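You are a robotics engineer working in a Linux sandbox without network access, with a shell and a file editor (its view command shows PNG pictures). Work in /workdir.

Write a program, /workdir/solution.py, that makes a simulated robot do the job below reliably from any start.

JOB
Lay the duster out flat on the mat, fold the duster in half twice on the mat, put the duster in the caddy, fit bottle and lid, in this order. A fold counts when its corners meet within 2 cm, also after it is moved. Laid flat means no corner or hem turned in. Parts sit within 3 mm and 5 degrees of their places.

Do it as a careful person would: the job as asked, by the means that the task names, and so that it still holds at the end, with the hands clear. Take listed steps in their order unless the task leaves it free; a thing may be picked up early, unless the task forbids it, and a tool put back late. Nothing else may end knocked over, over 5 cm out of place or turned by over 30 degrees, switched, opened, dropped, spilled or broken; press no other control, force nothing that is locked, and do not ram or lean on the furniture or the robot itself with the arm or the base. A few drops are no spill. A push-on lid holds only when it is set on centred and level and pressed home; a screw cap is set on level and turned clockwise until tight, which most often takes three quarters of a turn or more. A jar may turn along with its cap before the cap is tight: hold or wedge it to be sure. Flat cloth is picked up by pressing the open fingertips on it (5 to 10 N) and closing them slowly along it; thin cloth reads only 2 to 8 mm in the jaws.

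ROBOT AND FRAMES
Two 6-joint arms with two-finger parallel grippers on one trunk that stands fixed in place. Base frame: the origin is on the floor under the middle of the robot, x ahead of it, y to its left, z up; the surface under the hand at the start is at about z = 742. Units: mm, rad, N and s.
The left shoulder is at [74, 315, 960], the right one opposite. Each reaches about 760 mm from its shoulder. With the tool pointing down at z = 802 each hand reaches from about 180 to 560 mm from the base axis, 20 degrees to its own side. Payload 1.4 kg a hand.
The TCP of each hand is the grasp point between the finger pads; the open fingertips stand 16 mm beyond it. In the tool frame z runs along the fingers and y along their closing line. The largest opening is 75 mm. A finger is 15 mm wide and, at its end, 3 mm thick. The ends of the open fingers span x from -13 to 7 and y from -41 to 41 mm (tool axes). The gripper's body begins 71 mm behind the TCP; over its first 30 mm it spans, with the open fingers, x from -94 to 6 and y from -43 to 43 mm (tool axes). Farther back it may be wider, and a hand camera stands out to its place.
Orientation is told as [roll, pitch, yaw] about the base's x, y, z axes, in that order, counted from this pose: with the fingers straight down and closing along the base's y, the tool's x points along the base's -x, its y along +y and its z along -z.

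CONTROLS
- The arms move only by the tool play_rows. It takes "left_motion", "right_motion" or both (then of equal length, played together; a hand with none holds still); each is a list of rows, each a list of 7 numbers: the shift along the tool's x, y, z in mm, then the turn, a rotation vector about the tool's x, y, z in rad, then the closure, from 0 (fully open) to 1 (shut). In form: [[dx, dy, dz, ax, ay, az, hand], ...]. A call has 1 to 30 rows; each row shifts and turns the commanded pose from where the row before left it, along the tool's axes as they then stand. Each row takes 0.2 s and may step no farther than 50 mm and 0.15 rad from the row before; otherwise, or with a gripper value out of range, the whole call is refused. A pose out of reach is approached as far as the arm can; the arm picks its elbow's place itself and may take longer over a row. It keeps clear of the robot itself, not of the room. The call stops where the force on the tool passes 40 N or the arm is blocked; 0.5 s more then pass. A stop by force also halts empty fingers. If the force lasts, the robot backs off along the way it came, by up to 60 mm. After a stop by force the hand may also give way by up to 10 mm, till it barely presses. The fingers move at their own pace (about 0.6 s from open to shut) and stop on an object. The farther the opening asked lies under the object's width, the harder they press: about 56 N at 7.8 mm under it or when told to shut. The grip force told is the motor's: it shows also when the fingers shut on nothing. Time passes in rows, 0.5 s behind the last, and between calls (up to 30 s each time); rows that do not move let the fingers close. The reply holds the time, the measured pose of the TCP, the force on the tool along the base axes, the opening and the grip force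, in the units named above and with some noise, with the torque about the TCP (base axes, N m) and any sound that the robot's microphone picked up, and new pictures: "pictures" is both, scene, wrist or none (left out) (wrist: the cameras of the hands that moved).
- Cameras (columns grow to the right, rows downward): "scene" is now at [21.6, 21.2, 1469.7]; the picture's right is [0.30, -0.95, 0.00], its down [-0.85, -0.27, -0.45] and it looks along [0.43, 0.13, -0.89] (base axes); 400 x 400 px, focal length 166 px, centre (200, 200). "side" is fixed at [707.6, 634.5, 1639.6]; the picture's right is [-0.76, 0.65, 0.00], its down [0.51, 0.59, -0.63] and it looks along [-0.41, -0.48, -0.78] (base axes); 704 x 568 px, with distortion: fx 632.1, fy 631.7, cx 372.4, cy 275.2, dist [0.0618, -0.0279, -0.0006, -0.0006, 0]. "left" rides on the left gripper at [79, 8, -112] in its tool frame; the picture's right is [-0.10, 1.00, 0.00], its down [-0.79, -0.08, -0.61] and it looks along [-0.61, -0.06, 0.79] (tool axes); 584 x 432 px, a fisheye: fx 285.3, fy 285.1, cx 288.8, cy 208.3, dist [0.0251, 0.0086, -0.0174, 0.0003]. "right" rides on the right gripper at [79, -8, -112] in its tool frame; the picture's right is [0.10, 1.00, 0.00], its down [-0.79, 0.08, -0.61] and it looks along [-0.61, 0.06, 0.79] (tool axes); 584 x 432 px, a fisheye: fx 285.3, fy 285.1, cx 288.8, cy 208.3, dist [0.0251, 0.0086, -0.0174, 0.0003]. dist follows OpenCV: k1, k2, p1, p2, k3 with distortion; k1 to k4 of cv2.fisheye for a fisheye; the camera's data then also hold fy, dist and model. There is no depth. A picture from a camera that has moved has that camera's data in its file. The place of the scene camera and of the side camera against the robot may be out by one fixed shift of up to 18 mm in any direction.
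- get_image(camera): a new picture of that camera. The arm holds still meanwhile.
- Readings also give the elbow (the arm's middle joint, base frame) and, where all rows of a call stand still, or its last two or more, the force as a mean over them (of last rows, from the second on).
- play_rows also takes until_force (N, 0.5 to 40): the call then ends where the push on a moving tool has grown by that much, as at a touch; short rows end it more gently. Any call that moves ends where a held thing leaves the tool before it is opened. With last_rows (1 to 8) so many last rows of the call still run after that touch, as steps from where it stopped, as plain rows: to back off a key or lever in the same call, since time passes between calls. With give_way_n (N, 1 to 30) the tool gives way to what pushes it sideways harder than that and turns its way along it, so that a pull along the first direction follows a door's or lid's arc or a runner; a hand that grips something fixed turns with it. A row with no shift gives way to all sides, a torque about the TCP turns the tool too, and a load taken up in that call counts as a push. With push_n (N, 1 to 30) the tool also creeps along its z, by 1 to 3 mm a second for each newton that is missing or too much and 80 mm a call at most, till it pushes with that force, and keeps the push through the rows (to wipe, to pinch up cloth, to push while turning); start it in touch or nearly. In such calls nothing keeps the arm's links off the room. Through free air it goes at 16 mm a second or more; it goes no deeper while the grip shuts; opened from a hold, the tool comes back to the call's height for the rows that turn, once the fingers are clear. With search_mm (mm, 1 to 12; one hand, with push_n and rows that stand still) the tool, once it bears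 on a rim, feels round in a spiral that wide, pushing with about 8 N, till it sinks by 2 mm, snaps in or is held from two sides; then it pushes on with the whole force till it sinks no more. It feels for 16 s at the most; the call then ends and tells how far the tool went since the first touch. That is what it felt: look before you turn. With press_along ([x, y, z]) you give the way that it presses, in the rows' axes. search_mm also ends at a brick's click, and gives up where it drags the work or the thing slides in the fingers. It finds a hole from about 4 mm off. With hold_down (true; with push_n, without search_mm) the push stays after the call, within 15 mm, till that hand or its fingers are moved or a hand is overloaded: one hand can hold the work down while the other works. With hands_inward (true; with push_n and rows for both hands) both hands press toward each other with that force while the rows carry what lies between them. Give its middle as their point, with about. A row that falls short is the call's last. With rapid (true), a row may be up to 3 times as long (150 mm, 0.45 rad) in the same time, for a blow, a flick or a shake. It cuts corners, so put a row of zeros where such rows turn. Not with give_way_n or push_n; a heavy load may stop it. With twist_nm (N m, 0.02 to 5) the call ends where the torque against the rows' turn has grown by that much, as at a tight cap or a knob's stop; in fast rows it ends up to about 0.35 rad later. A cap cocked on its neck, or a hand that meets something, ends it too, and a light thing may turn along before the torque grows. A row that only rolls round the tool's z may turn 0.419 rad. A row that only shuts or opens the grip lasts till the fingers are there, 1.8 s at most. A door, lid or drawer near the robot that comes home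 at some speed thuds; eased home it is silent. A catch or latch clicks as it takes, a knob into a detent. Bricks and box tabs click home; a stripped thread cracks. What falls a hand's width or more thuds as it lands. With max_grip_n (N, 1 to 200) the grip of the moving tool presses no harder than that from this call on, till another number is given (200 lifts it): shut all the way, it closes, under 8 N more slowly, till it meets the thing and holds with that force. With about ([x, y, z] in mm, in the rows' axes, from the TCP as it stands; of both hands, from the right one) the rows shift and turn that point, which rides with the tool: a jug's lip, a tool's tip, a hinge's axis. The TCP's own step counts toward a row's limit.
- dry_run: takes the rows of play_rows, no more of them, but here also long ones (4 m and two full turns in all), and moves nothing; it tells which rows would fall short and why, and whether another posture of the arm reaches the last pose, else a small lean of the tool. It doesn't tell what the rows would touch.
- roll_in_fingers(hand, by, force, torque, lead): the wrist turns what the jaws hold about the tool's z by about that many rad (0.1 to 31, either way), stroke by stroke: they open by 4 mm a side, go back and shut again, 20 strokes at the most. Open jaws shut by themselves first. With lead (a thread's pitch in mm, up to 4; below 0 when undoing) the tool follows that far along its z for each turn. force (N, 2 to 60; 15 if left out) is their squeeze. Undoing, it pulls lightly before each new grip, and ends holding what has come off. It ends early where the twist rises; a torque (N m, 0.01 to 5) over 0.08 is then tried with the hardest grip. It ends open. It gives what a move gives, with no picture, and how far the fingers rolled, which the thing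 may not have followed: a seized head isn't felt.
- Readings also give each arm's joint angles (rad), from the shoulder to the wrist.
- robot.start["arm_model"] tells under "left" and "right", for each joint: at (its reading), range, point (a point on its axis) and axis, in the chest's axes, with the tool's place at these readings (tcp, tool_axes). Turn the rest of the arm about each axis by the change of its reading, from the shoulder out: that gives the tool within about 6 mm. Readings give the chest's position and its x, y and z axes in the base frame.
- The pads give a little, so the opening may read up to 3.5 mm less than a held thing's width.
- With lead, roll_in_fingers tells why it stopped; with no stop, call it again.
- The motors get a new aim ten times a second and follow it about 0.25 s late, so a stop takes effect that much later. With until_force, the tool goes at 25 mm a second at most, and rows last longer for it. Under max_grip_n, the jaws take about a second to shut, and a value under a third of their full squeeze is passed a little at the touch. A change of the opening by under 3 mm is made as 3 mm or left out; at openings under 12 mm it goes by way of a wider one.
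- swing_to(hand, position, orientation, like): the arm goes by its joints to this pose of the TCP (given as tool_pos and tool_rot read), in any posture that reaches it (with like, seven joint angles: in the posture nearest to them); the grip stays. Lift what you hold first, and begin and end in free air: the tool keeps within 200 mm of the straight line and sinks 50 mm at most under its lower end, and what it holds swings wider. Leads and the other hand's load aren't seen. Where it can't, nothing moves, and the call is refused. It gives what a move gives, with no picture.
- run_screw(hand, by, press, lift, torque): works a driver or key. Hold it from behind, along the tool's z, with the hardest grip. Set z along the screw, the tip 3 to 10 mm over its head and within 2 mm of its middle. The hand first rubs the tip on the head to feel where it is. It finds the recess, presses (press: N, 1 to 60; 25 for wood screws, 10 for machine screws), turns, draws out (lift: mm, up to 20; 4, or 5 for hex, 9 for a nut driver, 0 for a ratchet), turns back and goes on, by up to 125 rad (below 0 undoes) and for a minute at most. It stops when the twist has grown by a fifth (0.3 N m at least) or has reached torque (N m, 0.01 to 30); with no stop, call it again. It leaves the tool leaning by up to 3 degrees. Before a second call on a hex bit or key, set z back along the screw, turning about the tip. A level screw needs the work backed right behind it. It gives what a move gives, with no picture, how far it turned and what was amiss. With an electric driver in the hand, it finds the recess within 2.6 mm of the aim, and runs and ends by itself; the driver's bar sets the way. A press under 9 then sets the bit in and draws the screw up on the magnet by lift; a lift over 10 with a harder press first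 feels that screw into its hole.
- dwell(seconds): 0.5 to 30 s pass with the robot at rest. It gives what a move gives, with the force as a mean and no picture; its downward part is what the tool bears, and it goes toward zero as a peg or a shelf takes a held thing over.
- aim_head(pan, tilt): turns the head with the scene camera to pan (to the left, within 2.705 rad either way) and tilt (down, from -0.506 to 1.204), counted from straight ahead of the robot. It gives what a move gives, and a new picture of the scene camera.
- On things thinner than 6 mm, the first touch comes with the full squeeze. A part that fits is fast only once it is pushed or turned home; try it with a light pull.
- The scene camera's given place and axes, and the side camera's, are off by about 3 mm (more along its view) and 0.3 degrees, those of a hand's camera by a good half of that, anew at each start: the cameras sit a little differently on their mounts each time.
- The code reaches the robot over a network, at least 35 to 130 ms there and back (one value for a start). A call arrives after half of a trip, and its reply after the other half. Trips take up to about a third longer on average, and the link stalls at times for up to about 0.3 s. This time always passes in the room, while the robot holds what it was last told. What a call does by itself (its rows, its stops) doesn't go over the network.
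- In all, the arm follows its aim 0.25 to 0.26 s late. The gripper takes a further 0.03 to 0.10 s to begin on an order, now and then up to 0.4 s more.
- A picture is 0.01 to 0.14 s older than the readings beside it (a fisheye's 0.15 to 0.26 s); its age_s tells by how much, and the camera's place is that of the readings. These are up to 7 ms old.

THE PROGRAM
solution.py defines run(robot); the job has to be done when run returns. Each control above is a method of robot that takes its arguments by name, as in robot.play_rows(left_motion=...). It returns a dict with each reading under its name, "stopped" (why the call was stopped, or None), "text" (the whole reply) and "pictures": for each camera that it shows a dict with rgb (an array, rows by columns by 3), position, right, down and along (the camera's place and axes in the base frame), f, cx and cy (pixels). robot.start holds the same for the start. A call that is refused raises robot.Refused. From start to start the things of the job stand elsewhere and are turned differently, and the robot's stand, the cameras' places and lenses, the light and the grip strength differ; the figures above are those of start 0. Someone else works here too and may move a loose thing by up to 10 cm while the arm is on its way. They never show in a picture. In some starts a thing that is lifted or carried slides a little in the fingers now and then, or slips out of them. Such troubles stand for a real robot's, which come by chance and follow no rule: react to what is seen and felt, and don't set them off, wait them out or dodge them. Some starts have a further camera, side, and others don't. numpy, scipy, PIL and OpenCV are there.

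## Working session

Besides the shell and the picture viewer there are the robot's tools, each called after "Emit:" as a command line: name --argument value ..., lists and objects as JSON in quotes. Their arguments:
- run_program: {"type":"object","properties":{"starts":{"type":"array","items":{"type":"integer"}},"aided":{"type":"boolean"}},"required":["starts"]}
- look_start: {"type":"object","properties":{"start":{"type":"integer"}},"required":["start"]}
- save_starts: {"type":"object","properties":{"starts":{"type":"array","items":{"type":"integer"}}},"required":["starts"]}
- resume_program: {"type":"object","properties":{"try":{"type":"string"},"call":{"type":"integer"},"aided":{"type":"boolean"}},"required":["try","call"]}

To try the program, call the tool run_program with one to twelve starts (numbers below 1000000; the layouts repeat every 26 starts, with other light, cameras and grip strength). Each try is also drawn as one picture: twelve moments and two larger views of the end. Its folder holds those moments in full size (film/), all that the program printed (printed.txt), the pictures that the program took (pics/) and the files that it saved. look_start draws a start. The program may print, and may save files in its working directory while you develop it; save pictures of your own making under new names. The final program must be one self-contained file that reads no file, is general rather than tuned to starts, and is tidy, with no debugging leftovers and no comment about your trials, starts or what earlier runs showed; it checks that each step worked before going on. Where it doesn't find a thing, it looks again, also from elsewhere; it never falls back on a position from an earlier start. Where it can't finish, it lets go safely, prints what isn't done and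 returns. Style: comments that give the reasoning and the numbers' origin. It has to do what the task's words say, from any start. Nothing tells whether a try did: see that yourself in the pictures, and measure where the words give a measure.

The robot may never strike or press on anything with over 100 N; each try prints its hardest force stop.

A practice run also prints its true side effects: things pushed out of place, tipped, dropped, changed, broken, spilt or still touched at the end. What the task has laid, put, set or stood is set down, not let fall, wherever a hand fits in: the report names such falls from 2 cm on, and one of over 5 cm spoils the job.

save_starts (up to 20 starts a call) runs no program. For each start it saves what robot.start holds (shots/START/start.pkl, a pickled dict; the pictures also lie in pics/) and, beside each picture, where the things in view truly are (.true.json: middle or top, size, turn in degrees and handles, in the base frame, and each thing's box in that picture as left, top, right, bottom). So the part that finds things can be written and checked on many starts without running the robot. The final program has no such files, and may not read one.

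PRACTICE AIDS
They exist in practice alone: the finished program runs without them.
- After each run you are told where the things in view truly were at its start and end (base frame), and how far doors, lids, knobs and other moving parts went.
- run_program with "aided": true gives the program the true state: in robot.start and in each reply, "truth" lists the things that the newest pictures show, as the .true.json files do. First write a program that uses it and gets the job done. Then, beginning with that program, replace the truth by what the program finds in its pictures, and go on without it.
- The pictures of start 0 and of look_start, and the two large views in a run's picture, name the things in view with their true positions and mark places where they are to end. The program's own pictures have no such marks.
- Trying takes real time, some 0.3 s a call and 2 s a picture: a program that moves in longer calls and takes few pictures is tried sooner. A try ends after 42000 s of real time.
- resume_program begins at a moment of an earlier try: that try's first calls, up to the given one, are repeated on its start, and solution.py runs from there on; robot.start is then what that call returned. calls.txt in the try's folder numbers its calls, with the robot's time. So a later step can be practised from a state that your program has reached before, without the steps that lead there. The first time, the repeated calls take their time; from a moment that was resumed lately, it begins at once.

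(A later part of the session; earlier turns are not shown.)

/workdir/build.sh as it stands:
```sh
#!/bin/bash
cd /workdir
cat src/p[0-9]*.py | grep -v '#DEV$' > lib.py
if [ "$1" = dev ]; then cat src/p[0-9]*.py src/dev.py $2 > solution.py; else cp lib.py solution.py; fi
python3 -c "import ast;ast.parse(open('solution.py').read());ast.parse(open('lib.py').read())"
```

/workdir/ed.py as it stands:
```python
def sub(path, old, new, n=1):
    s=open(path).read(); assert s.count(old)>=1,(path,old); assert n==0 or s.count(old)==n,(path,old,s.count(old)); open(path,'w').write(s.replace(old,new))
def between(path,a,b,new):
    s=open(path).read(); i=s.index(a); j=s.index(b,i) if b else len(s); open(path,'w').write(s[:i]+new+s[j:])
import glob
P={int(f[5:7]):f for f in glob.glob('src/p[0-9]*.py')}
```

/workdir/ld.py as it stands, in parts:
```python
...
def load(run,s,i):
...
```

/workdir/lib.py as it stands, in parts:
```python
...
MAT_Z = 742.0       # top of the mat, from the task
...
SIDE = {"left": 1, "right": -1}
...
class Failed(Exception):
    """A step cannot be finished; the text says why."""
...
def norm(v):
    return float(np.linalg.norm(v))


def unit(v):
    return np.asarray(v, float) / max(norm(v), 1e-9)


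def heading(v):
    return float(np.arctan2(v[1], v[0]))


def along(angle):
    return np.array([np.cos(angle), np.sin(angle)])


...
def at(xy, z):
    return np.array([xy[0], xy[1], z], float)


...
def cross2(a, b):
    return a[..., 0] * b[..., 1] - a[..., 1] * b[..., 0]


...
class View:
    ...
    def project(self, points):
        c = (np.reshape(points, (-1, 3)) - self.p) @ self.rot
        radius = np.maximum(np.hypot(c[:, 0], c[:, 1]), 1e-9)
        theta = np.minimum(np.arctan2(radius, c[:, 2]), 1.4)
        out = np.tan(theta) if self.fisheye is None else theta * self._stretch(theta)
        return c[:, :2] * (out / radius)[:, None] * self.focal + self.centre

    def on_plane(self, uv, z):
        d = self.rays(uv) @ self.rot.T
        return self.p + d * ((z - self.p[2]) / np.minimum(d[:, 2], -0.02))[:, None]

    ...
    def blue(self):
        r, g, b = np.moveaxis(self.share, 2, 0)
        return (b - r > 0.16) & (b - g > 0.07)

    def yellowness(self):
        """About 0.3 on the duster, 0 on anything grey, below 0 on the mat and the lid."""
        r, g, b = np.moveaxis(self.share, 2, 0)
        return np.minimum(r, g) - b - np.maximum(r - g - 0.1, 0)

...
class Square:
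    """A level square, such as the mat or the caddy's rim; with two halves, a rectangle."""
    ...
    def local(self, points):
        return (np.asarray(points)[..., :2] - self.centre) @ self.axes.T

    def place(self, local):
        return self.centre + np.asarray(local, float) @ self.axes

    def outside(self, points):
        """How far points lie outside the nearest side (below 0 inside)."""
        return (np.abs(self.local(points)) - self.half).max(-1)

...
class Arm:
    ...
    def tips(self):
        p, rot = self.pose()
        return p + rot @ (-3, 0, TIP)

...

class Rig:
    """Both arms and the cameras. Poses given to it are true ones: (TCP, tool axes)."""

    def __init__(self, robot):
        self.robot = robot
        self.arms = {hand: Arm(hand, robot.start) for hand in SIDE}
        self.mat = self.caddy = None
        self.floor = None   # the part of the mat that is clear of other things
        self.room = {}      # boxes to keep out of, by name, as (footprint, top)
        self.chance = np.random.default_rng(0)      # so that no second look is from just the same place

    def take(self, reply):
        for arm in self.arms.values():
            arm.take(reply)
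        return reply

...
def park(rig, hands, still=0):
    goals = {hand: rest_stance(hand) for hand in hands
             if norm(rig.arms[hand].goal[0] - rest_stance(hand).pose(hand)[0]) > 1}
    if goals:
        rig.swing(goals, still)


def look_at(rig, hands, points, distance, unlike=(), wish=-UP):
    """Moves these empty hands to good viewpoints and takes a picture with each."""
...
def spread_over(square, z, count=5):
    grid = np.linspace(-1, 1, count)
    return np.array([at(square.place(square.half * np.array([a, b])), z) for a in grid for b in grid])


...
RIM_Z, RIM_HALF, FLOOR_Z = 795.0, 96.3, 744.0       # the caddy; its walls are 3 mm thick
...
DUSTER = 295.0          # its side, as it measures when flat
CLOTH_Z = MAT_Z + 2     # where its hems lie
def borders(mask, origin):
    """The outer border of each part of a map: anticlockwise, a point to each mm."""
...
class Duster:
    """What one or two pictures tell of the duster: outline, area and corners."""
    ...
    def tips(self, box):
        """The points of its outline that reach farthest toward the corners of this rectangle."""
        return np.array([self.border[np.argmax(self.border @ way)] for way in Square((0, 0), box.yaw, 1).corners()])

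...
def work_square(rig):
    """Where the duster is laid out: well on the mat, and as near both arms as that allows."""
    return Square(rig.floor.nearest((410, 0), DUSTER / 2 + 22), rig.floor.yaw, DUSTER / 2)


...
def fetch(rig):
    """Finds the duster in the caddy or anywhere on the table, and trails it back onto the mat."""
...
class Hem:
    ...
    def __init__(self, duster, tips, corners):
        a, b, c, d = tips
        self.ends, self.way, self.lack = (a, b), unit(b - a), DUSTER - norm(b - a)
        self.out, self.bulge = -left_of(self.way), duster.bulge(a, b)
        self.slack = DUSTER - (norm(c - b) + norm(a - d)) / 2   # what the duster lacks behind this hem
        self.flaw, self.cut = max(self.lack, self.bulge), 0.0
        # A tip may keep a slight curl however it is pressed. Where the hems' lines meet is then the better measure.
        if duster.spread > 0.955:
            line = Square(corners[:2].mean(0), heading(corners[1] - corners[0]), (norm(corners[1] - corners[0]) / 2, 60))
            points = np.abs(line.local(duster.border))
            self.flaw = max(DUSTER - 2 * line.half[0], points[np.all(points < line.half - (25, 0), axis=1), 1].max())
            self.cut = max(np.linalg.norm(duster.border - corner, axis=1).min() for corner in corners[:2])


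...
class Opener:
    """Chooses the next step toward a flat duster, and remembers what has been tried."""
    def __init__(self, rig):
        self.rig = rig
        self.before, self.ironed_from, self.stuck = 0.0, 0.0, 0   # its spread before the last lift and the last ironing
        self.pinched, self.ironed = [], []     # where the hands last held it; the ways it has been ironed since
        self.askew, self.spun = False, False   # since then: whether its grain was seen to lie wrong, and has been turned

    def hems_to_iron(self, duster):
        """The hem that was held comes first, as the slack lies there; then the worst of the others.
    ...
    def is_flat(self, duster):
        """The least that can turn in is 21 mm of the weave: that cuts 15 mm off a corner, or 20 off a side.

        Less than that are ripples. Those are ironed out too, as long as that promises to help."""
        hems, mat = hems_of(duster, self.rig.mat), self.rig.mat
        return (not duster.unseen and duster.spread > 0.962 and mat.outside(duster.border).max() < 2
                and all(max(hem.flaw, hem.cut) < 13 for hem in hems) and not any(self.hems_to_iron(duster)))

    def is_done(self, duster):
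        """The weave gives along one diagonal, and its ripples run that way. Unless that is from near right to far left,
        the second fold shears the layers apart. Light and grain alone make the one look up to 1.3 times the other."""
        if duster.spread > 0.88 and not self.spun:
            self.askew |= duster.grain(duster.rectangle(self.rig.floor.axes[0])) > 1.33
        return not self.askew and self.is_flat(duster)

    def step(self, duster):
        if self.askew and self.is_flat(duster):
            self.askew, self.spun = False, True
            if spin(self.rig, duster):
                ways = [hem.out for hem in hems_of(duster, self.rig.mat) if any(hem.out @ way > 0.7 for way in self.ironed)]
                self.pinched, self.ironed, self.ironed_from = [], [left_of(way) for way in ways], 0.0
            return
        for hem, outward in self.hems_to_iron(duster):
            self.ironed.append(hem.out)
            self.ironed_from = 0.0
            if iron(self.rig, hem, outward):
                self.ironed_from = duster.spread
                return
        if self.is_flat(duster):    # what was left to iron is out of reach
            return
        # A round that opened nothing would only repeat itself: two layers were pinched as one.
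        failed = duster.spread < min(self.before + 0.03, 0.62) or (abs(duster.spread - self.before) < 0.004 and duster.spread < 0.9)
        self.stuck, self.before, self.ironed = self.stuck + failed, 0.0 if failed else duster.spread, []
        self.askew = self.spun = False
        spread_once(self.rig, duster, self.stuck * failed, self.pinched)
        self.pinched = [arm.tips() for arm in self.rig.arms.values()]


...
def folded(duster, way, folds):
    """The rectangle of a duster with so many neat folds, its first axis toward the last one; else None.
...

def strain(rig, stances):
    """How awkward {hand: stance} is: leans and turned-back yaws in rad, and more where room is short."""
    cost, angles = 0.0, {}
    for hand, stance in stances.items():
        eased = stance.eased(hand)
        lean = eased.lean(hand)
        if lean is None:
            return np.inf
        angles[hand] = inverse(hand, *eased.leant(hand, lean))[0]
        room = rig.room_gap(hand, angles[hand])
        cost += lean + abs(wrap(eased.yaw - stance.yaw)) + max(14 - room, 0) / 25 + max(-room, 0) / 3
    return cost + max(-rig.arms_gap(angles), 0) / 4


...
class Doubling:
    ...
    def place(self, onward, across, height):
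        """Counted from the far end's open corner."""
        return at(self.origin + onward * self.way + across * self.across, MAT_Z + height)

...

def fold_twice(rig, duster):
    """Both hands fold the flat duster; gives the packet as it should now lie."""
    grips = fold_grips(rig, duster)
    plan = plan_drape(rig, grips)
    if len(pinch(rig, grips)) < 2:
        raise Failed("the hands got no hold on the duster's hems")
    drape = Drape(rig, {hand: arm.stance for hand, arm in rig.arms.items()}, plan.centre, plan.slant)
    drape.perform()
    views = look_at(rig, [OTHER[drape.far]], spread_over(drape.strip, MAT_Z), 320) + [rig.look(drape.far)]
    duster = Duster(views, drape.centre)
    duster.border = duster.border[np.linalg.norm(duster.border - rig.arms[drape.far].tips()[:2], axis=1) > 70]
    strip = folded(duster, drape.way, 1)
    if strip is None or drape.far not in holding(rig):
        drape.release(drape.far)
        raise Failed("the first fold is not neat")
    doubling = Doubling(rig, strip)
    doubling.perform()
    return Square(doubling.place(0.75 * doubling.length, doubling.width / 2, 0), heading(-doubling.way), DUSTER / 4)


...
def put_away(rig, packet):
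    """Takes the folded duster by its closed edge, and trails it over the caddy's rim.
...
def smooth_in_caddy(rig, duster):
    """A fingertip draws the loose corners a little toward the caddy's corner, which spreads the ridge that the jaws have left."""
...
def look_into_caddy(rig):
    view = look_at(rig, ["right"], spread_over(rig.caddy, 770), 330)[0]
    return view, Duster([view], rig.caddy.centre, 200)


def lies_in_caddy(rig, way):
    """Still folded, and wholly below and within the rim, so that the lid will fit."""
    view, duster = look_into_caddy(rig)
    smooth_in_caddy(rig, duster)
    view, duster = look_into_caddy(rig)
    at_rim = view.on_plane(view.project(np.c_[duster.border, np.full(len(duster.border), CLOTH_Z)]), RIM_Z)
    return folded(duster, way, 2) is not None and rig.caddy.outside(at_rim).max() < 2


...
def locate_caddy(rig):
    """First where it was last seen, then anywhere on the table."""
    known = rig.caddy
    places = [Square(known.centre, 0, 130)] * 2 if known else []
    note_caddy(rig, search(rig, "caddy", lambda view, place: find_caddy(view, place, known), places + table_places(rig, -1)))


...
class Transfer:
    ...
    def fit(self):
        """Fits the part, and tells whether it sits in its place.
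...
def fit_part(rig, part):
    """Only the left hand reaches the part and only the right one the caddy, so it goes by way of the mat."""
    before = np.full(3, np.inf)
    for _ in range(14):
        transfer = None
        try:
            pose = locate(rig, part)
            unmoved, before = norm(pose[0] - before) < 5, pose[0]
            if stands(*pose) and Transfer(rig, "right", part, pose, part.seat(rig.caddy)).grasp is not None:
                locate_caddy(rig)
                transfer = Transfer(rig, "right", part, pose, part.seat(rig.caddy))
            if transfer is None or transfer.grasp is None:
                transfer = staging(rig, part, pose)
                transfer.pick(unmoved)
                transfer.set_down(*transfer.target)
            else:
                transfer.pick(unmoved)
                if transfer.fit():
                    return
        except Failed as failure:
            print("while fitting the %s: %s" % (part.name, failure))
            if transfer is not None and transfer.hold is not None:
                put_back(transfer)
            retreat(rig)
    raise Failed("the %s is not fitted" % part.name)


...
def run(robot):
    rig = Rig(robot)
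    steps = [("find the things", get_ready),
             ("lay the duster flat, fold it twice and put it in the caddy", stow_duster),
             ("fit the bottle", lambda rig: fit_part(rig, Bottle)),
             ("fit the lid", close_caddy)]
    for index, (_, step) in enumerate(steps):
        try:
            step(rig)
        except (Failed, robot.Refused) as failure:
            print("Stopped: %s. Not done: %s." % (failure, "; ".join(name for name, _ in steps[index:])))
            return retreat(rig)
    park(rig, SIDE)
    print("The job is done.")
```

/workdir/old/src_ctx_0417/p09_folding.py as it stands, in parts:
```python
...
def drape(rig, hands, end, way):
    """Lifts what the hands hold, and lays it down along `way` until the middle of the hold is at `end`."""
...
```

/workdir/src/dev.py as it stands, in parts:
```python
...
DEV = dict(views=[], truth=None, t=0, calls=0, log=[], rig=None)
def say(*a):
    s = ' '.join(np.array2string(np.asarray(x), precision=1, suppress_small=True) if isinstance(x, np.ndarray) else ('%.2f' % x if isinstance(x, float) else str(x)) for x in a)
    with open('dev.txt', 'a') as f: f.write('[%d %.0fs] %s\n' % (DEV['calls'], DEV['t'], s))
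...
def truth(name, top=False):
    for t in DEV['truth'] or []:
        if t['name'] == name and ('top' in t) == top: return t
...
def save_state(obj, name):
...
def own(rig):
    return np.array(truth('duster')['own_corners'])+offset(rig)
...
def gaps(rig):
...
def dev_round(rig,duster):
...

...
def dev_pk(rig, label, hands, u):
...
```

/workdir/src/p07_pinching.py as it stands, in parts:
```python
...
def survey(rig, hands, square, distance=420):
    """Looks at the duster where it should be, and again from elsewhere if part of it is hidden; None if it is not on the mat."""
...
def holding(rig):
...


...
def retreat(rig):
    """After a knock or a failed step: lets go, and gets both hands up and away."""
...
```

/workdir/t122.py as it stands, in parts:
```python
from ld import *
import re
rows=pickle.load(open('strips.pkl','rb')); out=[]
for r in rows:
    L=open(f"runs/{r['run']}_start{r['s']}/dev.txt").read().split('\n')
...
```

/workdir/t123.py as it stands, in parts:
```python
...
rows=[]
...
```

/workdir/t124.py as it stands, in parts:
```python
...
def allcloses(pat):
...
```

```bash
cd /workdir; cat > pp.py <<'EOF'
from ed import *
between(P[6],'def shading(','class Spot:','''def top_view(view, square, cell, z, *images):
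    """The picture's brightness (as a logarithm), its yellow and these further images of it, as maps of a level square."""
    grid = np.stack(np.meshgrid(*[np.arange(-square.half, square.half + 0.1, cell)] * 2, indexing="ij"), -1)
    places = square.place(grid.reshape(-1, 2))
    uv = view.project(np.c_[places, np.full(len(places), z)]).reshape(grid.shape).astype(np.float32)
    light, yellow, *more = (cv2.remap(image.astype(np.float32), uv, None, cv2.INTER_LINEAR)
                            for image in (view.smooth[..., :2].sum(2), view.yellowness(), *images))
    return np.log(light + 10), yellow > 0.11, *more


def shading(view, square, cell, z, blur):
    """How much brighter than its surroundings (within `blur` mm) the cloth is over a square, and where there is cloth."""
    light, yellow = top_view(view, square, cell, z)
    cloth = ndimage.binary_erosion(yellow, iterations=5).astype(np.float32)
    around = cv2.GaussianBlur(light * cloth, (0, 0), blur / cell) / (cv2.GaussianBlur(cloth, (0, 0), blur / cell) + 1e-6)
    return (light - around) * cloth, yellow


def hem_strength(light, hidden):
    """For each cell of a map (0.5 mm): how clearly a hem runs on from it for 40 mm, about along the rows.

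    A hem casts a thin shadow, so the brightness steps up into its layer. A wrinkle does that only for a short way."""
    step = np.clip(2 * ndimage.gaussian_filter(light, (1.5, 2.0), order=(1, 0)), -0.0125, 0.025)    # per mm
    step, strengths = ndimage.maximum_filter1d(step * ~hidden, 3, axis=0), []
    for slope in np.arange(-0.28, 0.29, 0.04):
        means = []
        for piece in np.array_split(np.arange(6, 80), PIECES):
            kernel = np.zeros((161, 161), np.float32)
            kernel[80 + np.round(slope * piece).astype(int), 80 + piece] = 1 / len(piece)
            means.append(cv2.filter2D(step, -1, kernel, borderType=cv2.BORDER_CONSTANT))
        strengths.append(np.min(means, axis=0))
    return np.max(strengths, axis=0)


def stacked_corners(view, tip, out):
    """Where a close picture from above shows the layers' corners, at the corner of a stack that points along `out`.

    Those that jut out show in the outline, and those that lie on another layer where two hems start."""
    square = Square(tip - INSET * out, heading(-out) - np.pi / 4, 55)
    light, cloth, covered = top_view(view, square, 0.5, MAT_Z + 6, view.covered & ~view.yellow() & ~view.blue())
    hidden = ndimage.binary_dilation(covered > 0.5, iterations=8)
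    if cloth.mean() < 0.3:
        return np.zeros((0, 2))
    light = np.where(cloth, light, np.median(light[cloth]) - 0.5).astype(np.float32)    # the outline counts as a clear step
    one, other = hem_strength(light, hidden), hem_strength(light.T, hidden.T).T
    both = ndimage.gaussian_filter(one + other, 1) * (np.minimum(one, other) > 0.011) * cloth
    cells = [*np.argwhere((both > 0) & (both == ndimage.maximum_filter(both, 9)) & (np.minimum(one, other) > SCORE))]
    for border in borders(cloth, np.zeros(2)):
        ahead, behind = np.roll(border, -6, axis=0) - border, border - np.roll(border, 6, axis=0)
        bend = np.arctan2(cross2(behind, ahead), np.sum(behind * ahead, axis=1))
        for index in np.flatnonzero((bend > 0.6) & (bend == ndimage.maximum_filter1d(bend, 9, mode="wrap"))):
            cell = np.round(border[index]).astype(int)
            if not hidden[tuple(cell)] and cell.max() < 215 and unit(ahead[index] - behind[index]).sum() > 1.13:    # it points outward
                cells.append(border[index])
    return square.place(np.reshape(cells, (-1, 2)) / 2 - 55)


PIECES, INSET, SCORE = 2, 50, 0.016


''')
EOF
python3 pp.py; ./build.sh; cat > t127.py <<'EOF'
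from t124 import *
import lib
V=[v for v in allcloses('caddy|packet') if v.el>61 and v.gap<70]
V.sort(key=lambda v:v.gap)
for v in V:
    c=v.C.mean(0)[:2]; cen=np.array(v.truth['duster']['centre'])[:2]+v.off[:2]
    inward=unit(cen-c)
    if v.kind=='caddy': inward=along(np.radians(v.truth['caddyT']['yaw']+90)-np.pi/4); inward*=np.sign(inward@(cen-c))
    b=lib.Duster([v],c,150).border; v.tip=b[np.argmax(b@-inward)]; v.out=-inward; v.res=[]
for cfg in [(2,25,.016),(2,50,.016),(3,50,.016),(3,50,.014),(3,50,.012)]:
    lib.PIECES,lib.INSET,lib.SCORE=cfg
    for v in V:
        p=lib.stacked_corners(v,v.tip,v.out); v.res.append(max([norm(a-b) for a in p for b in p]+[0]) if len(p) else -1)
for v in V: print(v.kind[0],v.name,'g%.0f'%v.gap,*['%.0f'%r for r in v.res],end=' | ')
print()
for k in range(5): print(k,[(sum(v.res[k]<th for v in V if v.gap<19),sum(v.res[k]<th for v in V if v.gap>=20)) for th in (12,13,14,15,16,17)],sum(v.gap<19 for v in V),sum(v.gap>=20 for v in V))
EOF
time python3 t127.py; cat t121.py t123.py
```

```text
p 92 44 g7 2 2 2 2 2 | p 96 40 g9 4 4 4 4 4 | c 118 72 g9 9 10 10 10 10 | c 118 76 g9 8 9 9 9 9 | p 117 42 g10 1 2 2 2 51 | p 116 63 g10 9 8 8 8 8 | c 108 68 g11 17 17 17 17 22 | c 108 72 g11 10 10 10 10 10 | p 108 53 g11 10 10 10 10 10 | p 111 47 g11 2 1 1 1 1 | c 92 59 g12 5 6 6 32 32 | c 117 55 g13 0 0 0 0 0 | c 113 73 g14 9 8 8 8 24 | c 113 69 g14 11 11 11 11 11 | p 113 56 g14 13 13 13 13 13 | c 117 59 g14 0 0 0 0 24 | p 118 59 g14 44 53 53 53 53 | p 106 58 g14 11 8 11 11 11 | c 111 60 g15 0 0 0 0 27 | c 111 64 g15 11 11 11 11 16 | p 97 51 g16 15 15 12 12 51 | p 109 48 g16 13 13 13 13 13 | p 112 64 g16 42 51 42 52 52 | p 101 66 g16 15 15 15 15 54 | c 74 85 g16 19 19 18 18 23 | c 91 67 g17 8 52 53 54 54 | c 106 73 g17 11 11 11 11 11 | c 106 77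 g17 9 10 10 10 22 | c 103 68 g17 14 14 14 14 14 | c 103 72 g18 14 14 14 52 53 | p 96 94 g18 16 15 15 15 15 | p 89 57 g20 20 20 20 20 22 | c 77 78 g20 15 15 16 26 34 | c 95 57 g21 20 20 19 19 42 | p 103 53 g21 16 16 1 15 15 | c 90 60 g21 7 6 6 35 35 | c 97 66 g22 19 19 19 19 19 | p 91 52 g22 19 18 12 45 45 | p 77 63 g22 22 22 22 22 22 | c 104 67 g22 15 15 15 15 33 | c 104 71 g22 18 18 18 18 55 | p 104 52 g23 15 15 15 20 28 | c 109 63 g23 24 24 24 24 24 | p 90 45 g23 6 6 6 6 31 | c 109 67 g24 23 23 23 26 42 | p 115 64 g24 8 8 8 8 8 | p 107 49 g24 23 22 22 22 55 | p 93 55 g25 30 29 29 29 39 | p 119 67 g25 14 14 14 14 14 | p 121 42 g25 11 11 11 11 16 | p 95 42 g26 14 14 14 14 14 | p 78 93 g26 23 24 24 24 24 | p 105 54 g26 16 48 48 54 54 | c 93 70 g27 26 25 25 25 61 | p 79 52 g27 27 28 27 27 27 | c 75 90 g28 41 40 38 38 38 | c 121 59 g29 28 27 27 27 27 | c 121 55 g29 27 28 27 27 27 | c 105 73 g30 25 63 25 63 64 | c 105 69 g30 28 28 25 32 32 | c 107 64 g30 31 30 30 30 30 | p 75 75 g30 30 48 48 48 60 | c 84 65 g30 29 29 27 46 46 | c 107 68 g31 30 31 31 31 31 | c 96 55 g32 31 30 30 30 36 | p 74 70 g32 33 33 33 33 54 | p 84 50 g34 31 27 32 34 34 | c 79 67 g35 16 16 16 16 25 | c 119 84 g37 38 39 39 39 39 | c 119 80 g38 38 38 38 38 38 | p 78 50 g39 29 29 30 44 69 | p 120 64 g39 16 16 16 51 51 | p 86 49 g41 36 36 36 36 36 | p 85 61 g42 30 30 31 31 31 | p 82 53 g55 32 58 58 58 75 | 
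0 [(20, 4), (20, 4), (22, 6), (24, 8), (27, 10), (28, 13)] 31 43
1 [(19, 4), (19, 4), (22, 4), (24, 7), (26, 10), (27, 12)] 31 43
2 [(19, 6), (20, 6), (23, 6), (24, 8), (26, 10), (27, 13)] 31 43
3 [(18, 3), (19, 3), (21, 3), (22, 6), (24, 7), (25, 8)] 31 43
4 [(12, 1), (12, 1), (14, 1), (15, 4), (17, 5), (17, 5)] 31 43
from ld import *
rows=pickle.load(open('strips.pkl','rb'))
for r in sorted(rows,key=lambda r:max(r['near'],r['far'])):
    b=r['box']; l=b.local(r['border']); s=np.sign(b.axes[1][0]); l=l*(1,s)  # x toward fold, y toward far
    w,h=b.half
    op=l[(l[:,0]<-w+45)]; cl=l[(l[:,0]>w-45)]
    Lopen=op[:,1].max()-op[:,1].min()
    def width(y0,y1):
        q=l[(l[:,1]>y0)&(l[:,1]<y1)]; return q[:,0].max()-q[:,0].min()
    cut=[np.min((l[:,0]-op[(op[:,1]*g>h-70)][:,0].min())+(np.max(g*op[:,1])-g*l[:,1])) for g in (-1,1)]
    print('%-14s near %3.0f far %3.0f | size %3.0f %3.0f Lopen %3.0f wnear %3.0f wmid %3.0f openfar %3.0f cut %2.0f %2.0f'%(r['name'],r['near'],r['far'],2*w,2*h,Lopen,width(-h,-h+50),width(-25,25),-op[op[:,1]>h-50][:,0].min()-w,*cut), (r['Cl'][1]-r['Cl'][0]).round().astype(int),(r['Cl'][3]-r['Cl'][2]).round().astype(int))
from t102 import *
import pickle
rows=[]
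for vs in flats(['047','050','052','053','056'],0.962):
    v=vs[0]; C=v.C
    try: du=Duster([cover(x) for x in vs],v.mat.centre)
    except Failed: continue
    box=du.rectangle(np.array([1.,0])); Q=du.quad(box); T=du.tips(box)
    H=hems_of(du,v.mat)
    for j,q in enumerate(Q):
        cut=np.linalg.norm(du.border-q,axis=1).min(); k=np.argmin(np.linalg.norm(C[:,:2]-q,axis=1)); d=norm(C[k]-at(q,744))
        near=[c for c in du.corners if norm(c.tip[:2]-q)<30]
        c=max(near,key=lambda c:c.quality) if near else None
        rows.append(dict(name=v.name,j=j,k=k,cut=cut,d=d,z=C[k,2]-742,q=c.quality if c else 0,tz=c.tip[2]-742 if c else np.nan,blunt=c.blunt if c else np.nan,crease=c.creases if c else np.nan,boxcut=np.linalg.norm(du.border-box.corners()[j],axis=1).min(),spread=du.spread,flaw=max(h.flaw for h in H)))
pickle.dump(rows,open('tips.pkl','wb'))
real	2m19.005s
user	2m18.334s
sys	0m0.508s
```

```bash
cd /workdir; cat > pp.py <<'EOF'
from ed import *
sub(P[6],'\n\nPIECES, INSET, SCORE = 2, 50, 0.016\n','')
sub(P[6],'np.array_split(np.arange(6, 80), PIECES)','(np.arange(6, 43), np.arange(43, 80))')
sub(P[6],'tip - INSET * out','tip - 50 * out')
sub(P[6],'> SCORE))]','> 0.016))]')
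EOF
python3 pp.py; ./build.sh; cat > t128.py <<'EOF'
from ld import *
rows=pickle.load(open('strips.pkl','rb'))
for r in sorted(rows,key=lambda r:max(r['near'],r['far'])):
    b=r['box']; l=b.local(r['border']); hems=l[l[:,0]<45-b.half[0]]
    notch=[np.linalg.norm(l-b.half*(-1,g*np.sign(b.axes[1][0])),axis=1).min() for g in (-1,1)]
    print('%s %.0f,%.0f L%.0f n%.0f,%.0f'%(r['name'].split()[0],r['near'],r['far'],np.ptp(hems[:,1]),*notch),end=' | ')
print()
R=pickle.load(open('tips.pkl','rb'))
print(len(R), len({r['name'] for r in R}))
for r in sorted(R,key=lambda r:-r['cut']):
    if r['flaw']<13 and r['cut']<13 and (r['cut']>7 or r['tz']>13 or r['d']>14): print(r['name'],'cut %.1f tz %.0f | d %.0f z %.0f'%(r['cut'],r['tz'],r['d'],r['z']),end=' ;; ')
EOF
python3 t128.py
```

```text
056 3,1 L299 n5,9 | 050 4,2 L297 n6,4 | 053 4,2 L303 n4,9 | 052 4,4 L304 n7,5 | 047 5,4 L299 n2,5 | 052 3,5 L298 n4,7 | 056 2,6 L298 n2,6 | 056 6,2 L301 n2,4 | 053 6,5 L304 n2,5 | 052 6,5 L302 n3,4 | 053 3,6 L302 n3,7 | 056 2,6 L300 n3,0 | 053 2,7 L303 n5,5 | 053 6,7 L301 n3,8 | 047 4,7 L303 n4,3 | 056 6,9 L301 n3,12 | 056 9,7 L302 n0,8 | 052 9,2 L303 n3,5 | 050 10,9 L307 n9,4 | 053 6,10 L300 n3,5 | 052 10,4 L301 n2,8 | 047 11,11 L304 n5,5 | 053 12,9 L301 n7,5 | 050 9,12 L304 n6,4 | 047 11,12 L301 n0,11 | 047 6,12 L298 n4,9 | 053 3,12 L300 n3,5 | 050 13,7 L300 n3,3 | 056 3,13 L300 n5,8 | 047 14,7 L301 n6,8 | 052 15,4 L301 n5,10 | 047 6,15 L299 n2,13 | 052 15,14 L304 n7,4 | 050 9,16 L298 n7,1 | 047 16,11 L307 n2,7 | 050 10,17 L303 n4,4 | 047 7,17 L302 n0,5 | 050 17,3 L299 n5,5 | 052 5,18 L306 n4,5 | 056 18,19 L308 n11,4 | 053 19,8 L302 n6,9 | 047 9,20 L308 n2,14 | 050 13,21 L308 n4,11 | 053 13,21 L302 n3,9 | 050 15,21 L313 n1,16 | 050 22,10 L308 n5,5 | 052 22,3 L305 n5,6 | 047 23,9 L306 n3,6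 | 047 25,16 L303 n4,3 | 056 6,27 L303 n1,7 | 056 29,17 L310 n17,7 | 050 29,6 L302 n3,4 | 052 10,30 L303 n1,5 | 052 31,7 L298 n2,4 | 047 18,32 L306 n1,22 | 056 4,34 L303 n3,6 | 047 26,41 L312 n2,0 | 052 41,11 L305 n12,2 | 
792 198
047_69 75 cut 13.0 tz 18 | d 22 z 20 ;; 053_106 36 cut 12.6 tz 4 | d 20 z 1 ;; 056_112 32 cut 12.4 tz 22 | d 24 z 21 ;; 047_68 67 cut 12.4 tz 6 | d 20 z 11 ;; 052_88 32 cut 12.3 tz 24 | d 29 z 28 ;; 050_83 54 cut 12.3 tz 1 | d 12 z 1 ;; 053_105 34 cut 12.3 tz 0 | d 18 z 1 ;; 052_97 29 cut 12.2 tz 2 | d 20 z 1 ;; 050_83 66 cut 12.1 tz 4 | d 15 z 1 ;; 053_106 38 cut 11.9 tz 7 | d 19 z 1 ;; 047_68 24 cut 11.8 tz 15 | d 16 z 10 ;; 052_90 25 cut 11.7 tz 16 | d 21 z 19 ;; 050_83 64 cut 11.7 tz 10 | d 12 z 1 ;; 052_97 31 cut 11.4 tz 11 | d 13 z 1 ;; 053_105 32 cut 11.4 tz 2 | d 18 z 1 ;; 056_112 34 cut 11.4 tz 13 | d 23 z 21 ;; 056_112 38 cut 11.2 tz 20 | d 22 z 20 ;; 053_103 27 cut 11.1 tz -2 | d 18 z 11 ;; 050_78 63 cut 10.9 tz 14 | d 14 z 12 ;; 053_103 33 cut 10.9 tz 2 | d 17 z 11 ;; 050_75 47 cut 10.6 tz 12 | d 11 z 1 ;; 047_67 20 cut 10.4 tz 10 | d 13 z 1 ;; 047_70 79 cut 10.3 tz 18 | d 18 z 14 ;; 047_69 69 cut 10.1 tz 19 | d 22 z 20 ;; 056_120 44 cut 10.0 tz nan | d 32 z 1 ;; 050_75 53 cut 10.0 tz 8 | d 13 z 1 ;; 052_90 23 cut 9.9 tz 14 | d 18 z 16 ;; 056_112 44 cut 9.9 tz 2 | d 22 z 21 ;; 047_70 81 cut 9.7 tz 14 | d 16 z 15 ;; 050_75 33 cut 9.6 tz 4 | d 13 z 1 ;; 056_112 36 cut 9.5 tz 14 | d 21 z 19 ;; 056_112 42 cut 9.4 tz 7 | d 24 z 21 ;; 050_75 45 cut 9.3 tz 8 | d 11 z 1 ;; 053_103 29 cut 9.0 tz 9 | d 18 z 11 ;; 053_103 31 cut 9.0 tz 8 | d 18 z 11 ;; 050_75 31 cut 8.8 tz 12 | d 12 z 1 ;; 050_76 62 cut 8.8 tz 6 | d 27 z 19 ;; 050_75 37 cut 8.8 tz 2 | d 13 z 1 ;; 052_91 30 cut 8.7 tz 22 | d 23 z 24 ;; 053_103 27 cut 8.5 tz 2 | d 20 z 19 ;; 053_99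 31 cut 8.2 tz 2 | d 7 z 1 ;; 050_83 40 cut 8.1 tz 11 | d 8 z 1 ;; 053_99 35 cut 7.9 tz -0 | d 2 z 1 ;; 047_66 84 cut 7.7 tz 13 | d 16 z 16 ;; 050_75 51 cut 7.6 tz 8 | d 7 z 1 ;; 050_78 61 cut 7.4 tz 17 | d 21 z 18 ;; 052_93 35 cut 7.3 tz 9 | d 13 z 13 ;; 052_96 72 cut 7.3 tz 8 | d 5 z 1 ;; 050_78 28 cut 7.3 tz 12 | d 11 z 12 ;; 050_78 65 cut 7.3 tz 10 | d 14 z 10 ;; 050_76 62 cut 7.2 tz 13 | d 17 z 17 ;; 052_96 74 cut 7.2 tz 2 | d 5 z 1 ;; 050_76 60 cut 6.9 tz 15 | d 16 z 16 ;; 053_105 32 cut 6.6 tz 14 | d 18 z 17 ;; 050_79 82 cut 6.5 tz 2 | d 20 z 1 ;; 047_73 79 cut 6.5 tz 17 | d 16 z 18 ;; 047_63 42 cut 6.2 tz 17 | d 18 z 18 ;; 050_84 28 cut 5.5 tz 2 | d 15 z 14 ;; 047_66 82 cut 4.6 tz 14 | d 17 z 16 ;; 047_69 32 cut 3.4 tz 13 | d 16 z 16 ;; 047_64 17 cut 2.6 tz 16 | d 9 z 9 ;; 052_88 30 cut 2.6 tz 2 | d 32 z 28 ;; 047_73 77 cut 2.6 tz 19 | d 18 z 19 ;; 047_69 77 cut 1.7 tz 2 | d 16 z 17 ;; 
```

```bash
cd /workdir; grep -l "no close look" runs/05[36]*/dev.txt | wc -l; cat > pp.py <<'EOF'
from ed import *
sub(P[1],'import re\n','import re\nimport time\n')
sub(P[3],'''class Rig:
    """Both arms and the cameras. Poses given to it are true ones: (TCP, tool axes)."""
''','''class Rig:
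    """Both arms and the cameras. Poses given to it are true ones: (TCP, tool axes)."""

    BUDGET = 36000.0    # s by the clock; a try is cut off after 42000
''')
sub(P[3],'''        self.chance = np.random.default_rng(0)      # so that no second look is from just the same place
''','''        self.chance = np.random.default_rng(0)      # so that no second look is from just the same place
        self.begun, self.doubts = time.monotonic(), []

    def time_left(self):
        return self.begun + self.BUDGET - time.monotonic()
''')
sub(P[8],'''            self.cut = max(np.linalg.norm(duster.border - corner, axis=1).min() for corner in corners[:2])
''','''            for corner in corners[:2]:
                # A tip that stands up cuts less off the outline, but shows by its height; 7 mm of that may be error.
                height = next((c.tip[2] - MAT_Z for c in duster.corners if norm(c.tip[:2] - corner) < 30), 0)
                self.cut = max(self.cut, np.linalg.norm(duster.border - corner, axis=1).min(), min(height - 7, 12))
''')
sub(P[8],'''        self.askew, self.spun = False, False   # since then: whether its grain was seen to lie wrong, and has been turned
''','''        self.askew, self.spun = False, False   # since then: whether its grain was seen to lie wrong, and has been turned
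        self.leeway = 8.5                      # what a corner may lack; a flat one seems to lack up to 7 mm
''')
sub(P[8],'''        Less than that are ripples. Those are ironed out too, as long as that promises to help."""''',
'''        Less than that are ripples and curled tips. They would make the corners miss, so they are worked on as long as that may help."""''')
sub(P[8],'''all(max(hem.flaw, hem.cut) < 13 for hem in hems)''','''all(hem.flaw < 13 and hem.cut < min(self.leeway, 13) for hem in hems)''')
sub(P[8],'''        self.askew = self.spun = False
''','''        self.askew = self.spun = False
        self.leeway += 1.5 * (duster.spread > 0.962)    # a curl may outlast all handling
''')
sub(P[9],'''def strain(rig, stances):''','''def hems_meet(duster, strip):
    """Layers that are shifted along the strip make its open edge longer than a hem, or notch its near corner."""
    local = strip.local(duster.border)
    length = np.ptp(local[local[:, 0] < 45 - strip.half[0], 1])
    notch = np.linalg.norm(local + strip.half * (1, np.sign(strip.axes[1][0])), axis=1).min()
    say('HEMS', float(length), float(notch)) #DEV
    return length < DUSTER + 10.5 and notch < 11.5


def corners_meet(rig, hand, duster, out):
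    """Looks from close by at the corners of the twice folded duster, which point along `out`.

    They may be 20 mm apart. Of that, 6 are left for their heights and for what the upper layers hide."""
    tip = duster.border[np.argmax(duster.border @ out)]
    view = look_at(rig, [hand], spread_over(Square(tip - 20 * out, heading(out) + np.pi / 4, 25), MAT_Z + 6, 3), 200)[0]
    corners = stacked_corners(view, tip, out)
    say('STACK', hand, len(DEV['views']) - 1, 'seen', float(max((norm(a - b) for a in corners for b in corners), default=-1)), 'el', float(np.degrees(np.arcsin(unit(view.p - at(tip, 748))[2]))), *(['true', gaps(rig).max(), 'off', norm(own(rig).mean(0)[:2] - tip)] if truth('duster') else [])) #DEV
    return max((norm(a - b) for a in corners for b in corners), default=np.inf) < 14


def strain(rig, stances):''')
sub(P[9],'def fold_twice(rig, duster):','def fold_twice(rig, duster, fussy):')
sub(P[9],'if strip is None or drape.far not in holding(rig):','if strip is None or drape.far not in holding(rig) or (fussy and not hems_meet(duster, strip)):')
between(P[9],'def lies_in_caddy(',None,'''def lies_in_caddy(rig, way, fussy):
    """Still folded, and wholly below and within the rim, so that the lid will fit."""
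    view, duster = look_into_caddy(rig)
    dev_pk(rig, 'free', [], way) #DEV
    smooth_in_caddy(rig, duster)
    view, duster = look_into_caddy(rig)
    at_rim = view.on_plane(view.project(np.c_[duster.border, np.full(len(duster.border), CLOTH_Z)]), RIM_Z)
    say('in caddy', float(rig.caddy.outside(at_rim).max())) #DEV
    dev_pk(rig, 'after', [], way) #DEV
    if folded(duster, way, 2) is None or rig.caddy.outside(at_rim).max() > 2:
        return False
    if corners_meet(rig, "right", duster, unit(rig.caddy.axes[1] - rig.caddy.axes[0])):
        return True
    if not fussy:
        rig.doubts.append("the duster's corners may be more than 2 cm apart")
    return not fussy


def stow_duster(rig):
    """Opens, folds and stows the duster. Each step starts from a new look, and a fold that is not neat is undone.

    By the clock, the bottle and the lid take about 2500 s, and another attempt at the duster 3500 s.
    Once there is no time for that, a fold is kept even if its corners are in doubt."""
    opener, work = Opener(rig), work_square(rig)
    packet, strayed, misses, failures = None, False, 0, 0
    packet = DEV.pop('resume', None) #DEV
    while failures < 12 and (packet or rig.time_left() > 2500):
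        try:
            expected, packet, fussy = packet, None, rig.time_left() > 6000
            if expected:
                park(rig, ["left"])
                locate_caddy(rig)
            square = Square(expected.centre, expected.yaw, 100) if expected else Square(work.centre, work.yaw, work.half + 30)
            duster = None if strayed else survey(rig, SIDE, square, 320 if expected else 420)
            if duster is None or rig.mat.outside(duster.centre) > 0:
                strayed = False
                fetch(rig)
                continue
            packet = folded(duster, expected.axes[0], 2) if expected and misses < 3 else None
            misses = misses + 1 if packet else 0
            if packet and fussy and not corners_meet(rig, "left", duster, unit(packet.axes[1] - packet.axes[0])):
                packet = None
                continue
            if not packet: dev_round(rig, duster) #DEV
            if packet or (duster.spread > 0.96 and opener.is_flat(duster)): save_state(rig, '%d_%d' % (2 * bool(packet), DEV['calls'])) #DEV
            if packet:
                if lies_in_caddy(rig, put_away(rig, packet), fussy):
                    return
                packet, strayed = None, True
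            elif opener.is_done(duster):
                opener = Opener(rig)
                packet = fold_twice(rig, duster, fussy)
            else:
                opener.step(duster)
            failures = 0
        except Failed as failure:
            print("while handling the duster:", failure)
            say('FAILED', failure) #DEV
            failures += 1
            retreat(rig)
    raise Failed("the duster is not folded and in the caddy")
''')
sub(P[10],'''    for _ in range(14):
        transfer = None
''','''    for _ in range(14):
        if rig.time_left() < 0:
            break
        transfer = None
''')
sub(P[11],'''    print("The job is done.")''','''    print("All steps are done, but %s." % " and ".join(rig.doubts) if rig.doubts else "The job is done.")''')
EOF
python3 pp.py; grep -n "def survey" -A22 src/p07_pinching.py; cat mock.py | head -60; cat x2.py
```

```text
0
15:def survey(rig, hands, square, distance=420):
16-    """Looks at the duster where it should be, and again from elsewhere if part of it is hidden; None if it is not on the mat."""
17-    duster, views = None, []
18-    for _ in range(3):
19-        views += look_at(rig, hands, spread_over(square, MAT_Z), distance, unlike=views)
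20-        try:
21-            duster = Duster(views[-len(hands):], rig.mat.centre)
22-        except Failed:
23-            square, distance = rig.mat, 480
24-            continue
25-        if duster.unseen < 15 or len(hands) == 1:
26-            break
27-        square = Square(duster.centre, 0, np.abs(duster.border - duster.centre).max())
28-    return duster
29-
30-
31-def stance_at(rig, hand, tips, yaw, pitches=PITCHES):
32-    """The most upright way to set both fingertips down at this place and yaw, or None.
33-
34-    Far places need the hand swung forward, which works only when it faces away from its shoulder."""
35-    for pitch in pitches:
36-        # A swung hand stands on one edge of its fingers, which should be the one at this place.
37-        stance = Stance(tips + at(5 * np.clip(pitch / 0.15, -1, 1) * along(yaw), 6 * abs(np.sin(pitch))), yaw, pitch)
"""Kinematic stand-in for smoke tests: python3 mock.py START"""
import sys,os,pickle,json,glob,runpy,numpy as np,cv2
from scipy.spatial.transform import Rotation
import lib
from lib import *
class Refused(Exception): pass
class Mock:
    Refused=Refused
    def __init__(s,n):
        s.start=pickle.load(open(f'/workdir/shots/{n}/start.pkl','rb')); s.t=0; s.T={}; s.start['pictures'].pop('side',None)
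        for f in glob.glob(f'/workdir/shots/{n}/pics/*.true.json'):
            j=json.load(open(f)); j=j if isinstance(j,list) else [v for v in j.values() if isinstance(v,list)][0]
            for t in j: s.T[t['name']+('T' if 'top' in t else '')]=t
        s.start['truth']=list(s.T.values()); s.mat=Square(s.T['matT']['top'],0,210)
        s.pose={h:(np.array(s.start[h+'_tool_pos']),Rotation.from_euler('xyz',s.start[h+'_tool_rot']).as_matrix()@FINGERS_DOWN) for h in SIDE}
        s.w={h:75. for h in SIDE}; s.held={h:False for h in SIDE}; s.scene=s.start['pictures']['scene']; s.k=0
        c=np.array(s.T['duster']['centre'][:2]); w=s.mat.nearest((430,0),165)
        s.shapes=[c+np.array([(-60,-60),(10,-110),(60,-30),(50,70),(-10,100),(-60,40)]),
                  w+np.array([(150,-150),(150,150),(-20,60),(-150,-150)]), w+np.array([(147,-147),(147,147),(-125,135),(-105,0),(-125,-135)]),
                  w+np.array([(147,-147),(147,147),(-147,147),(-147,-147)]), w+np.array([(0,-150),(0,150),(-150,150),(-150,-150)]),w+np.array([(0,-150),(0,0),(-150,0),(-150,-150)]),w+np.array([(0,0),(0,1),(1,0)])]
        s.poly=s.shapes[0]; s.part={}; s.was={}; s.open={h:True for h in SIDE}
    def reply(s,**k):
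        if s.k>=3:
            if not hasattr(s,'own') or s.k==3: s.own=np.c_[s.shapes[3],[744]*4]
            o=s.own.copy()
            for h in SIDE:
                if s.held[h]:
                    near=np.linalg.norm(s.own[:,:2]-s.at[h][:2],axis=1)<70; o[near]+=s.pose[h][0]-s.at[h]
            s.T['duster']['own_corners']=o.tolist()
        r=dict(t=s.t,stopped=None,text='',pictures={},truth=list(s.T.values()))
        for h in SIDE:
            p,R=s.pose[h]; r[h+'_tool_pos']=p.tolist(); r[h+'_tool_rot']=Rotation.from_matrix(R@FINGERS_DOWN).as_euler('xyz').tolist(); r[h+'_width']=s.w[h]; r[h+'_force']=[0,0,0]; r[h+'_finger_force']=0.; r[h+'_joint angles']=[0]*7
        if all(s.held.values()) and s.pose['left'][0][2]>1000:
            d=s.pose['left'][0]-s.pose['right'][0]; over=max(norm(d)-275,0)/2
            for h in SIDE: r[h+'_tool_pos']=(s.pose[h][0]-SIDE[h]*unit(d)*over).tolist()
        r.update(k); return r
    def play_rows(s,**k):
        for h in SIDE:
            rows=k.get(h+'_motion')
            if not rows: continue
            assert len(rows)<=30
            for r in rows:
                m=3 if k.get('rapid') else 1
                assert norm(r[:3])<=50*m and norm(r[3:6])<=.15*m and 0<=r[6]<=1,r
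                p,R=s.pose[h]; s.pose[h]=p+R@r[:3],R@turn(r[3:6]); w=75*(1-r[6])
                if norm((s.pose[h][0]-p)[:2])>9 and s.held[h] and 775<p[2]: s.dir=unit((s.pose[h][0]-p)[:2])
                if w<2.5 and s.w[h]>2.6 and p[2]<790 and s.open[h]: s.held[h]=True; s.__dict__.setdefault('at',{})[h]=p.copy(); s.high=0
                if w<1 and not any(s.held.values()) and p[2]<765 and s.k==2 and not s.open[h] and s.t>s.__dict__.setdefault('ti',s.t)+20: s.k=3; s.poly=s.shapes[3]
                s.open[h]=w>2.5
                if w>9 and s.held[h]:
                    s.held[h]=False
                    if not any(s.held.values()) and (s.k<4 or (s.k==4 and s.high>950) or (s.k==5 and s.mat.outside(p)>0)):
                        s.k=min(s.k+1,len(s.shapes)-1); s.poly=s.shapes[s.k]
                        if s.k in (4,5):
                            a,b=s.was['left'],s.was['right']; u=unit(a-b); v=left_of(u)*np.sign(left_of(u)@s.dir); c=(a+b)/2; L=147 if s.k==4 else 74
                            s.poly=np.array([c+u*L+v*22,c-u*L+v*22,c-u*L-v*125,c+u*L-v*125]); print('laid',c,v,s.dir)
                            s.own=np.c_[s.poly[[3,2,2,3]] if s.k==4 else s.poly[[1]*4],[744]*4]
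                            if s.k==5: s.poly=s.mat.nearest((390,0),100)+np.array([(-72,-72),(72,-72),(72,72),(-72,72)]); s.own=np.c_[s.poly[[0]*4],[744]*4]
                        if s.k==6: s.poly=np.array(s.T['caddyT']['top'][:2])+np.array([(-70,-70),(70,-70),(70,70),(-70,70)])
                if s.held[h]: s.was[h]=s.pose[h][0][:2]; s.high=max(s.high,s.pose[h][0][2])
def resumed(robot, path, span):
    rig = load_state(path, robot); rig.take(robot.start); DEV['rig'] = rig; DEV['t'] = robot.start['t']; DEV['limit'] = DEV['t']+span
    DEV['side'] = not os.getcwd().startswith('/tmp/mock'); return rig
def run(robot):
    robot = Spy(robot); DEV['V'] = dict(smooth=1)
    try:
        rig = resumed(robot, '/workdir/runs/047_start70/state_2_153.pkl', 130)
        DEV['resume'] = Square((370.5, -26.3), -0.40, (75.5, 74.7)); DEV['once'] = 1
        stow_duster(rig)
    except TimeUp: say('TIME UP')
    except Failed as f: say('FAILED', f)
```

```bash
cd /workdir; grep -E "ROUND|PINCH|lifted|lay way|diagonal|FAILED" runs/056_start114/dev.txt | sed -E 's/ (q|angle) [0-9.]+//g; s/ bite.*//; s/ start .* width/ width/; s/ overhang.*//; s/ unseen.*//; s/ true [0-9.]+ top [0-9.]+//; s/\[ *[0-9.]+ +-?[0-9.]+ +[0-9.]+\] own/own/; s/^\[[0-9]+ /[/' | cut -c1-100 | tr '\n' '|' | sed 's/  */ /g'
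```

```text
[41s] ROUND 0 spread 0.17 gaps [ 80.8 134.9 65.5 124.1 68.7 188.6]|[56s] PINCH left Corner [450.7 219.8 743. ] own 3 4.68|[59s] lifted [2.6]|[93s] PINCH right Corner [368.2 57.6 744. ] own 1 6.57|[97s] lifted [2.2]|[108s] lay way 1 width 245.56|[127s] ROUND 1 spread 0.35 gaps [234.4 176.2 128.7 201.5 91.9 250.3]|[141s] PINCH left Corner own 0 5.58|[145s] lifted [2.0]|[180s] PINCH right Corner [431.5 -52.5 744. ] own 2 16.29|[183s] lifted [4.0]|[192s] lay way 1 width 357.53|[203s] diagonal 357.53 free right|[222s] PINCH right Corner [418.1 74.2 744. ] own 3 9.73|[226s] lifted [2.0]|[232s] lay way -1 width 245.98|[253s] ROUND 2 spread 0.37 gaps [218. 213.5 192.4 240.1 326.8 28.6]|[268s] PINCH left Corner own 1 40.72|[272s] lifted [0.0]|[279s] PINCH left Corner own 1 53.02|[283s] lifted [2.8]|[318s] PINCH right Spot [376.5 131.4 744. ] own 2 60.61|[322s] lifted [2.2]|[328s] lay way 1 width 150|[348s] ROUND 3 spread 0.23 gaps [114.6 180.3 158.8 118.6 156.7 28. ]|[363s] PINCH left Corner [579.1 157.9 759. ] own 3 51.74|[367s] lifted [3.4]|[400s] PINCH right Corner [448.3 115.1 744. ] own 0 4.53|[404s] lifted [2.8]|[414s] lay way 1 width 181.95|[436s] ROUND 4 spread 0.36 gaps [240.2 216.6 233.4 238. 373.2 24.1]|[450s] PINCH left Corner own 0 14.48|[454s] lifted [3.2]|[489s] PINCH right Corner [366.4 53.4 744. ] own 2 1.89|[492s] lifted [2.0]|[504s] lay way 1 width 256.94|[525s] ROUND 5 spread 0.30 gaps [184.8 238.2 195.9 128.9 269.1 72.2]|[538s] PINCH left Spot [499.9 162.8 744. ] own 3 72.29|[541s] lifted [1.8]|[574s] PINCH right Corner [432.3 87.9 744. ] own 2 9.26|[578s] lifted [7.6]|[587s] lay way 1 width 244.19|[608s] ROUND 6 spread 0.36 gaps [ 93. 252.1 224.1 94.2 305.6 37.6]|[620s] PINCH left Corner own 1 5.16|[620s] PINCH right Corner own 2 11.65|[624s] lifted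 [4.6, 4.2]|[633s] lay way 1 width 225.32|[652s] ROUND 7 spread 0.29 gaps [119.8 244.3 229. 155.2 335.6 36.1]|[664s] PINCH left Corner own 3 40.21|[667s] lifted [3.2]|[702s] PINCH right Spot [428.1 124.4 744. ] own 0 19.69|[706s] lifted [2.4]|[713s] lay way 1 width 182.73|[732s] ROUND 8 spread 0.31 gaps [219.5 183. 183.1 234.5 362.1 24.2]|
```

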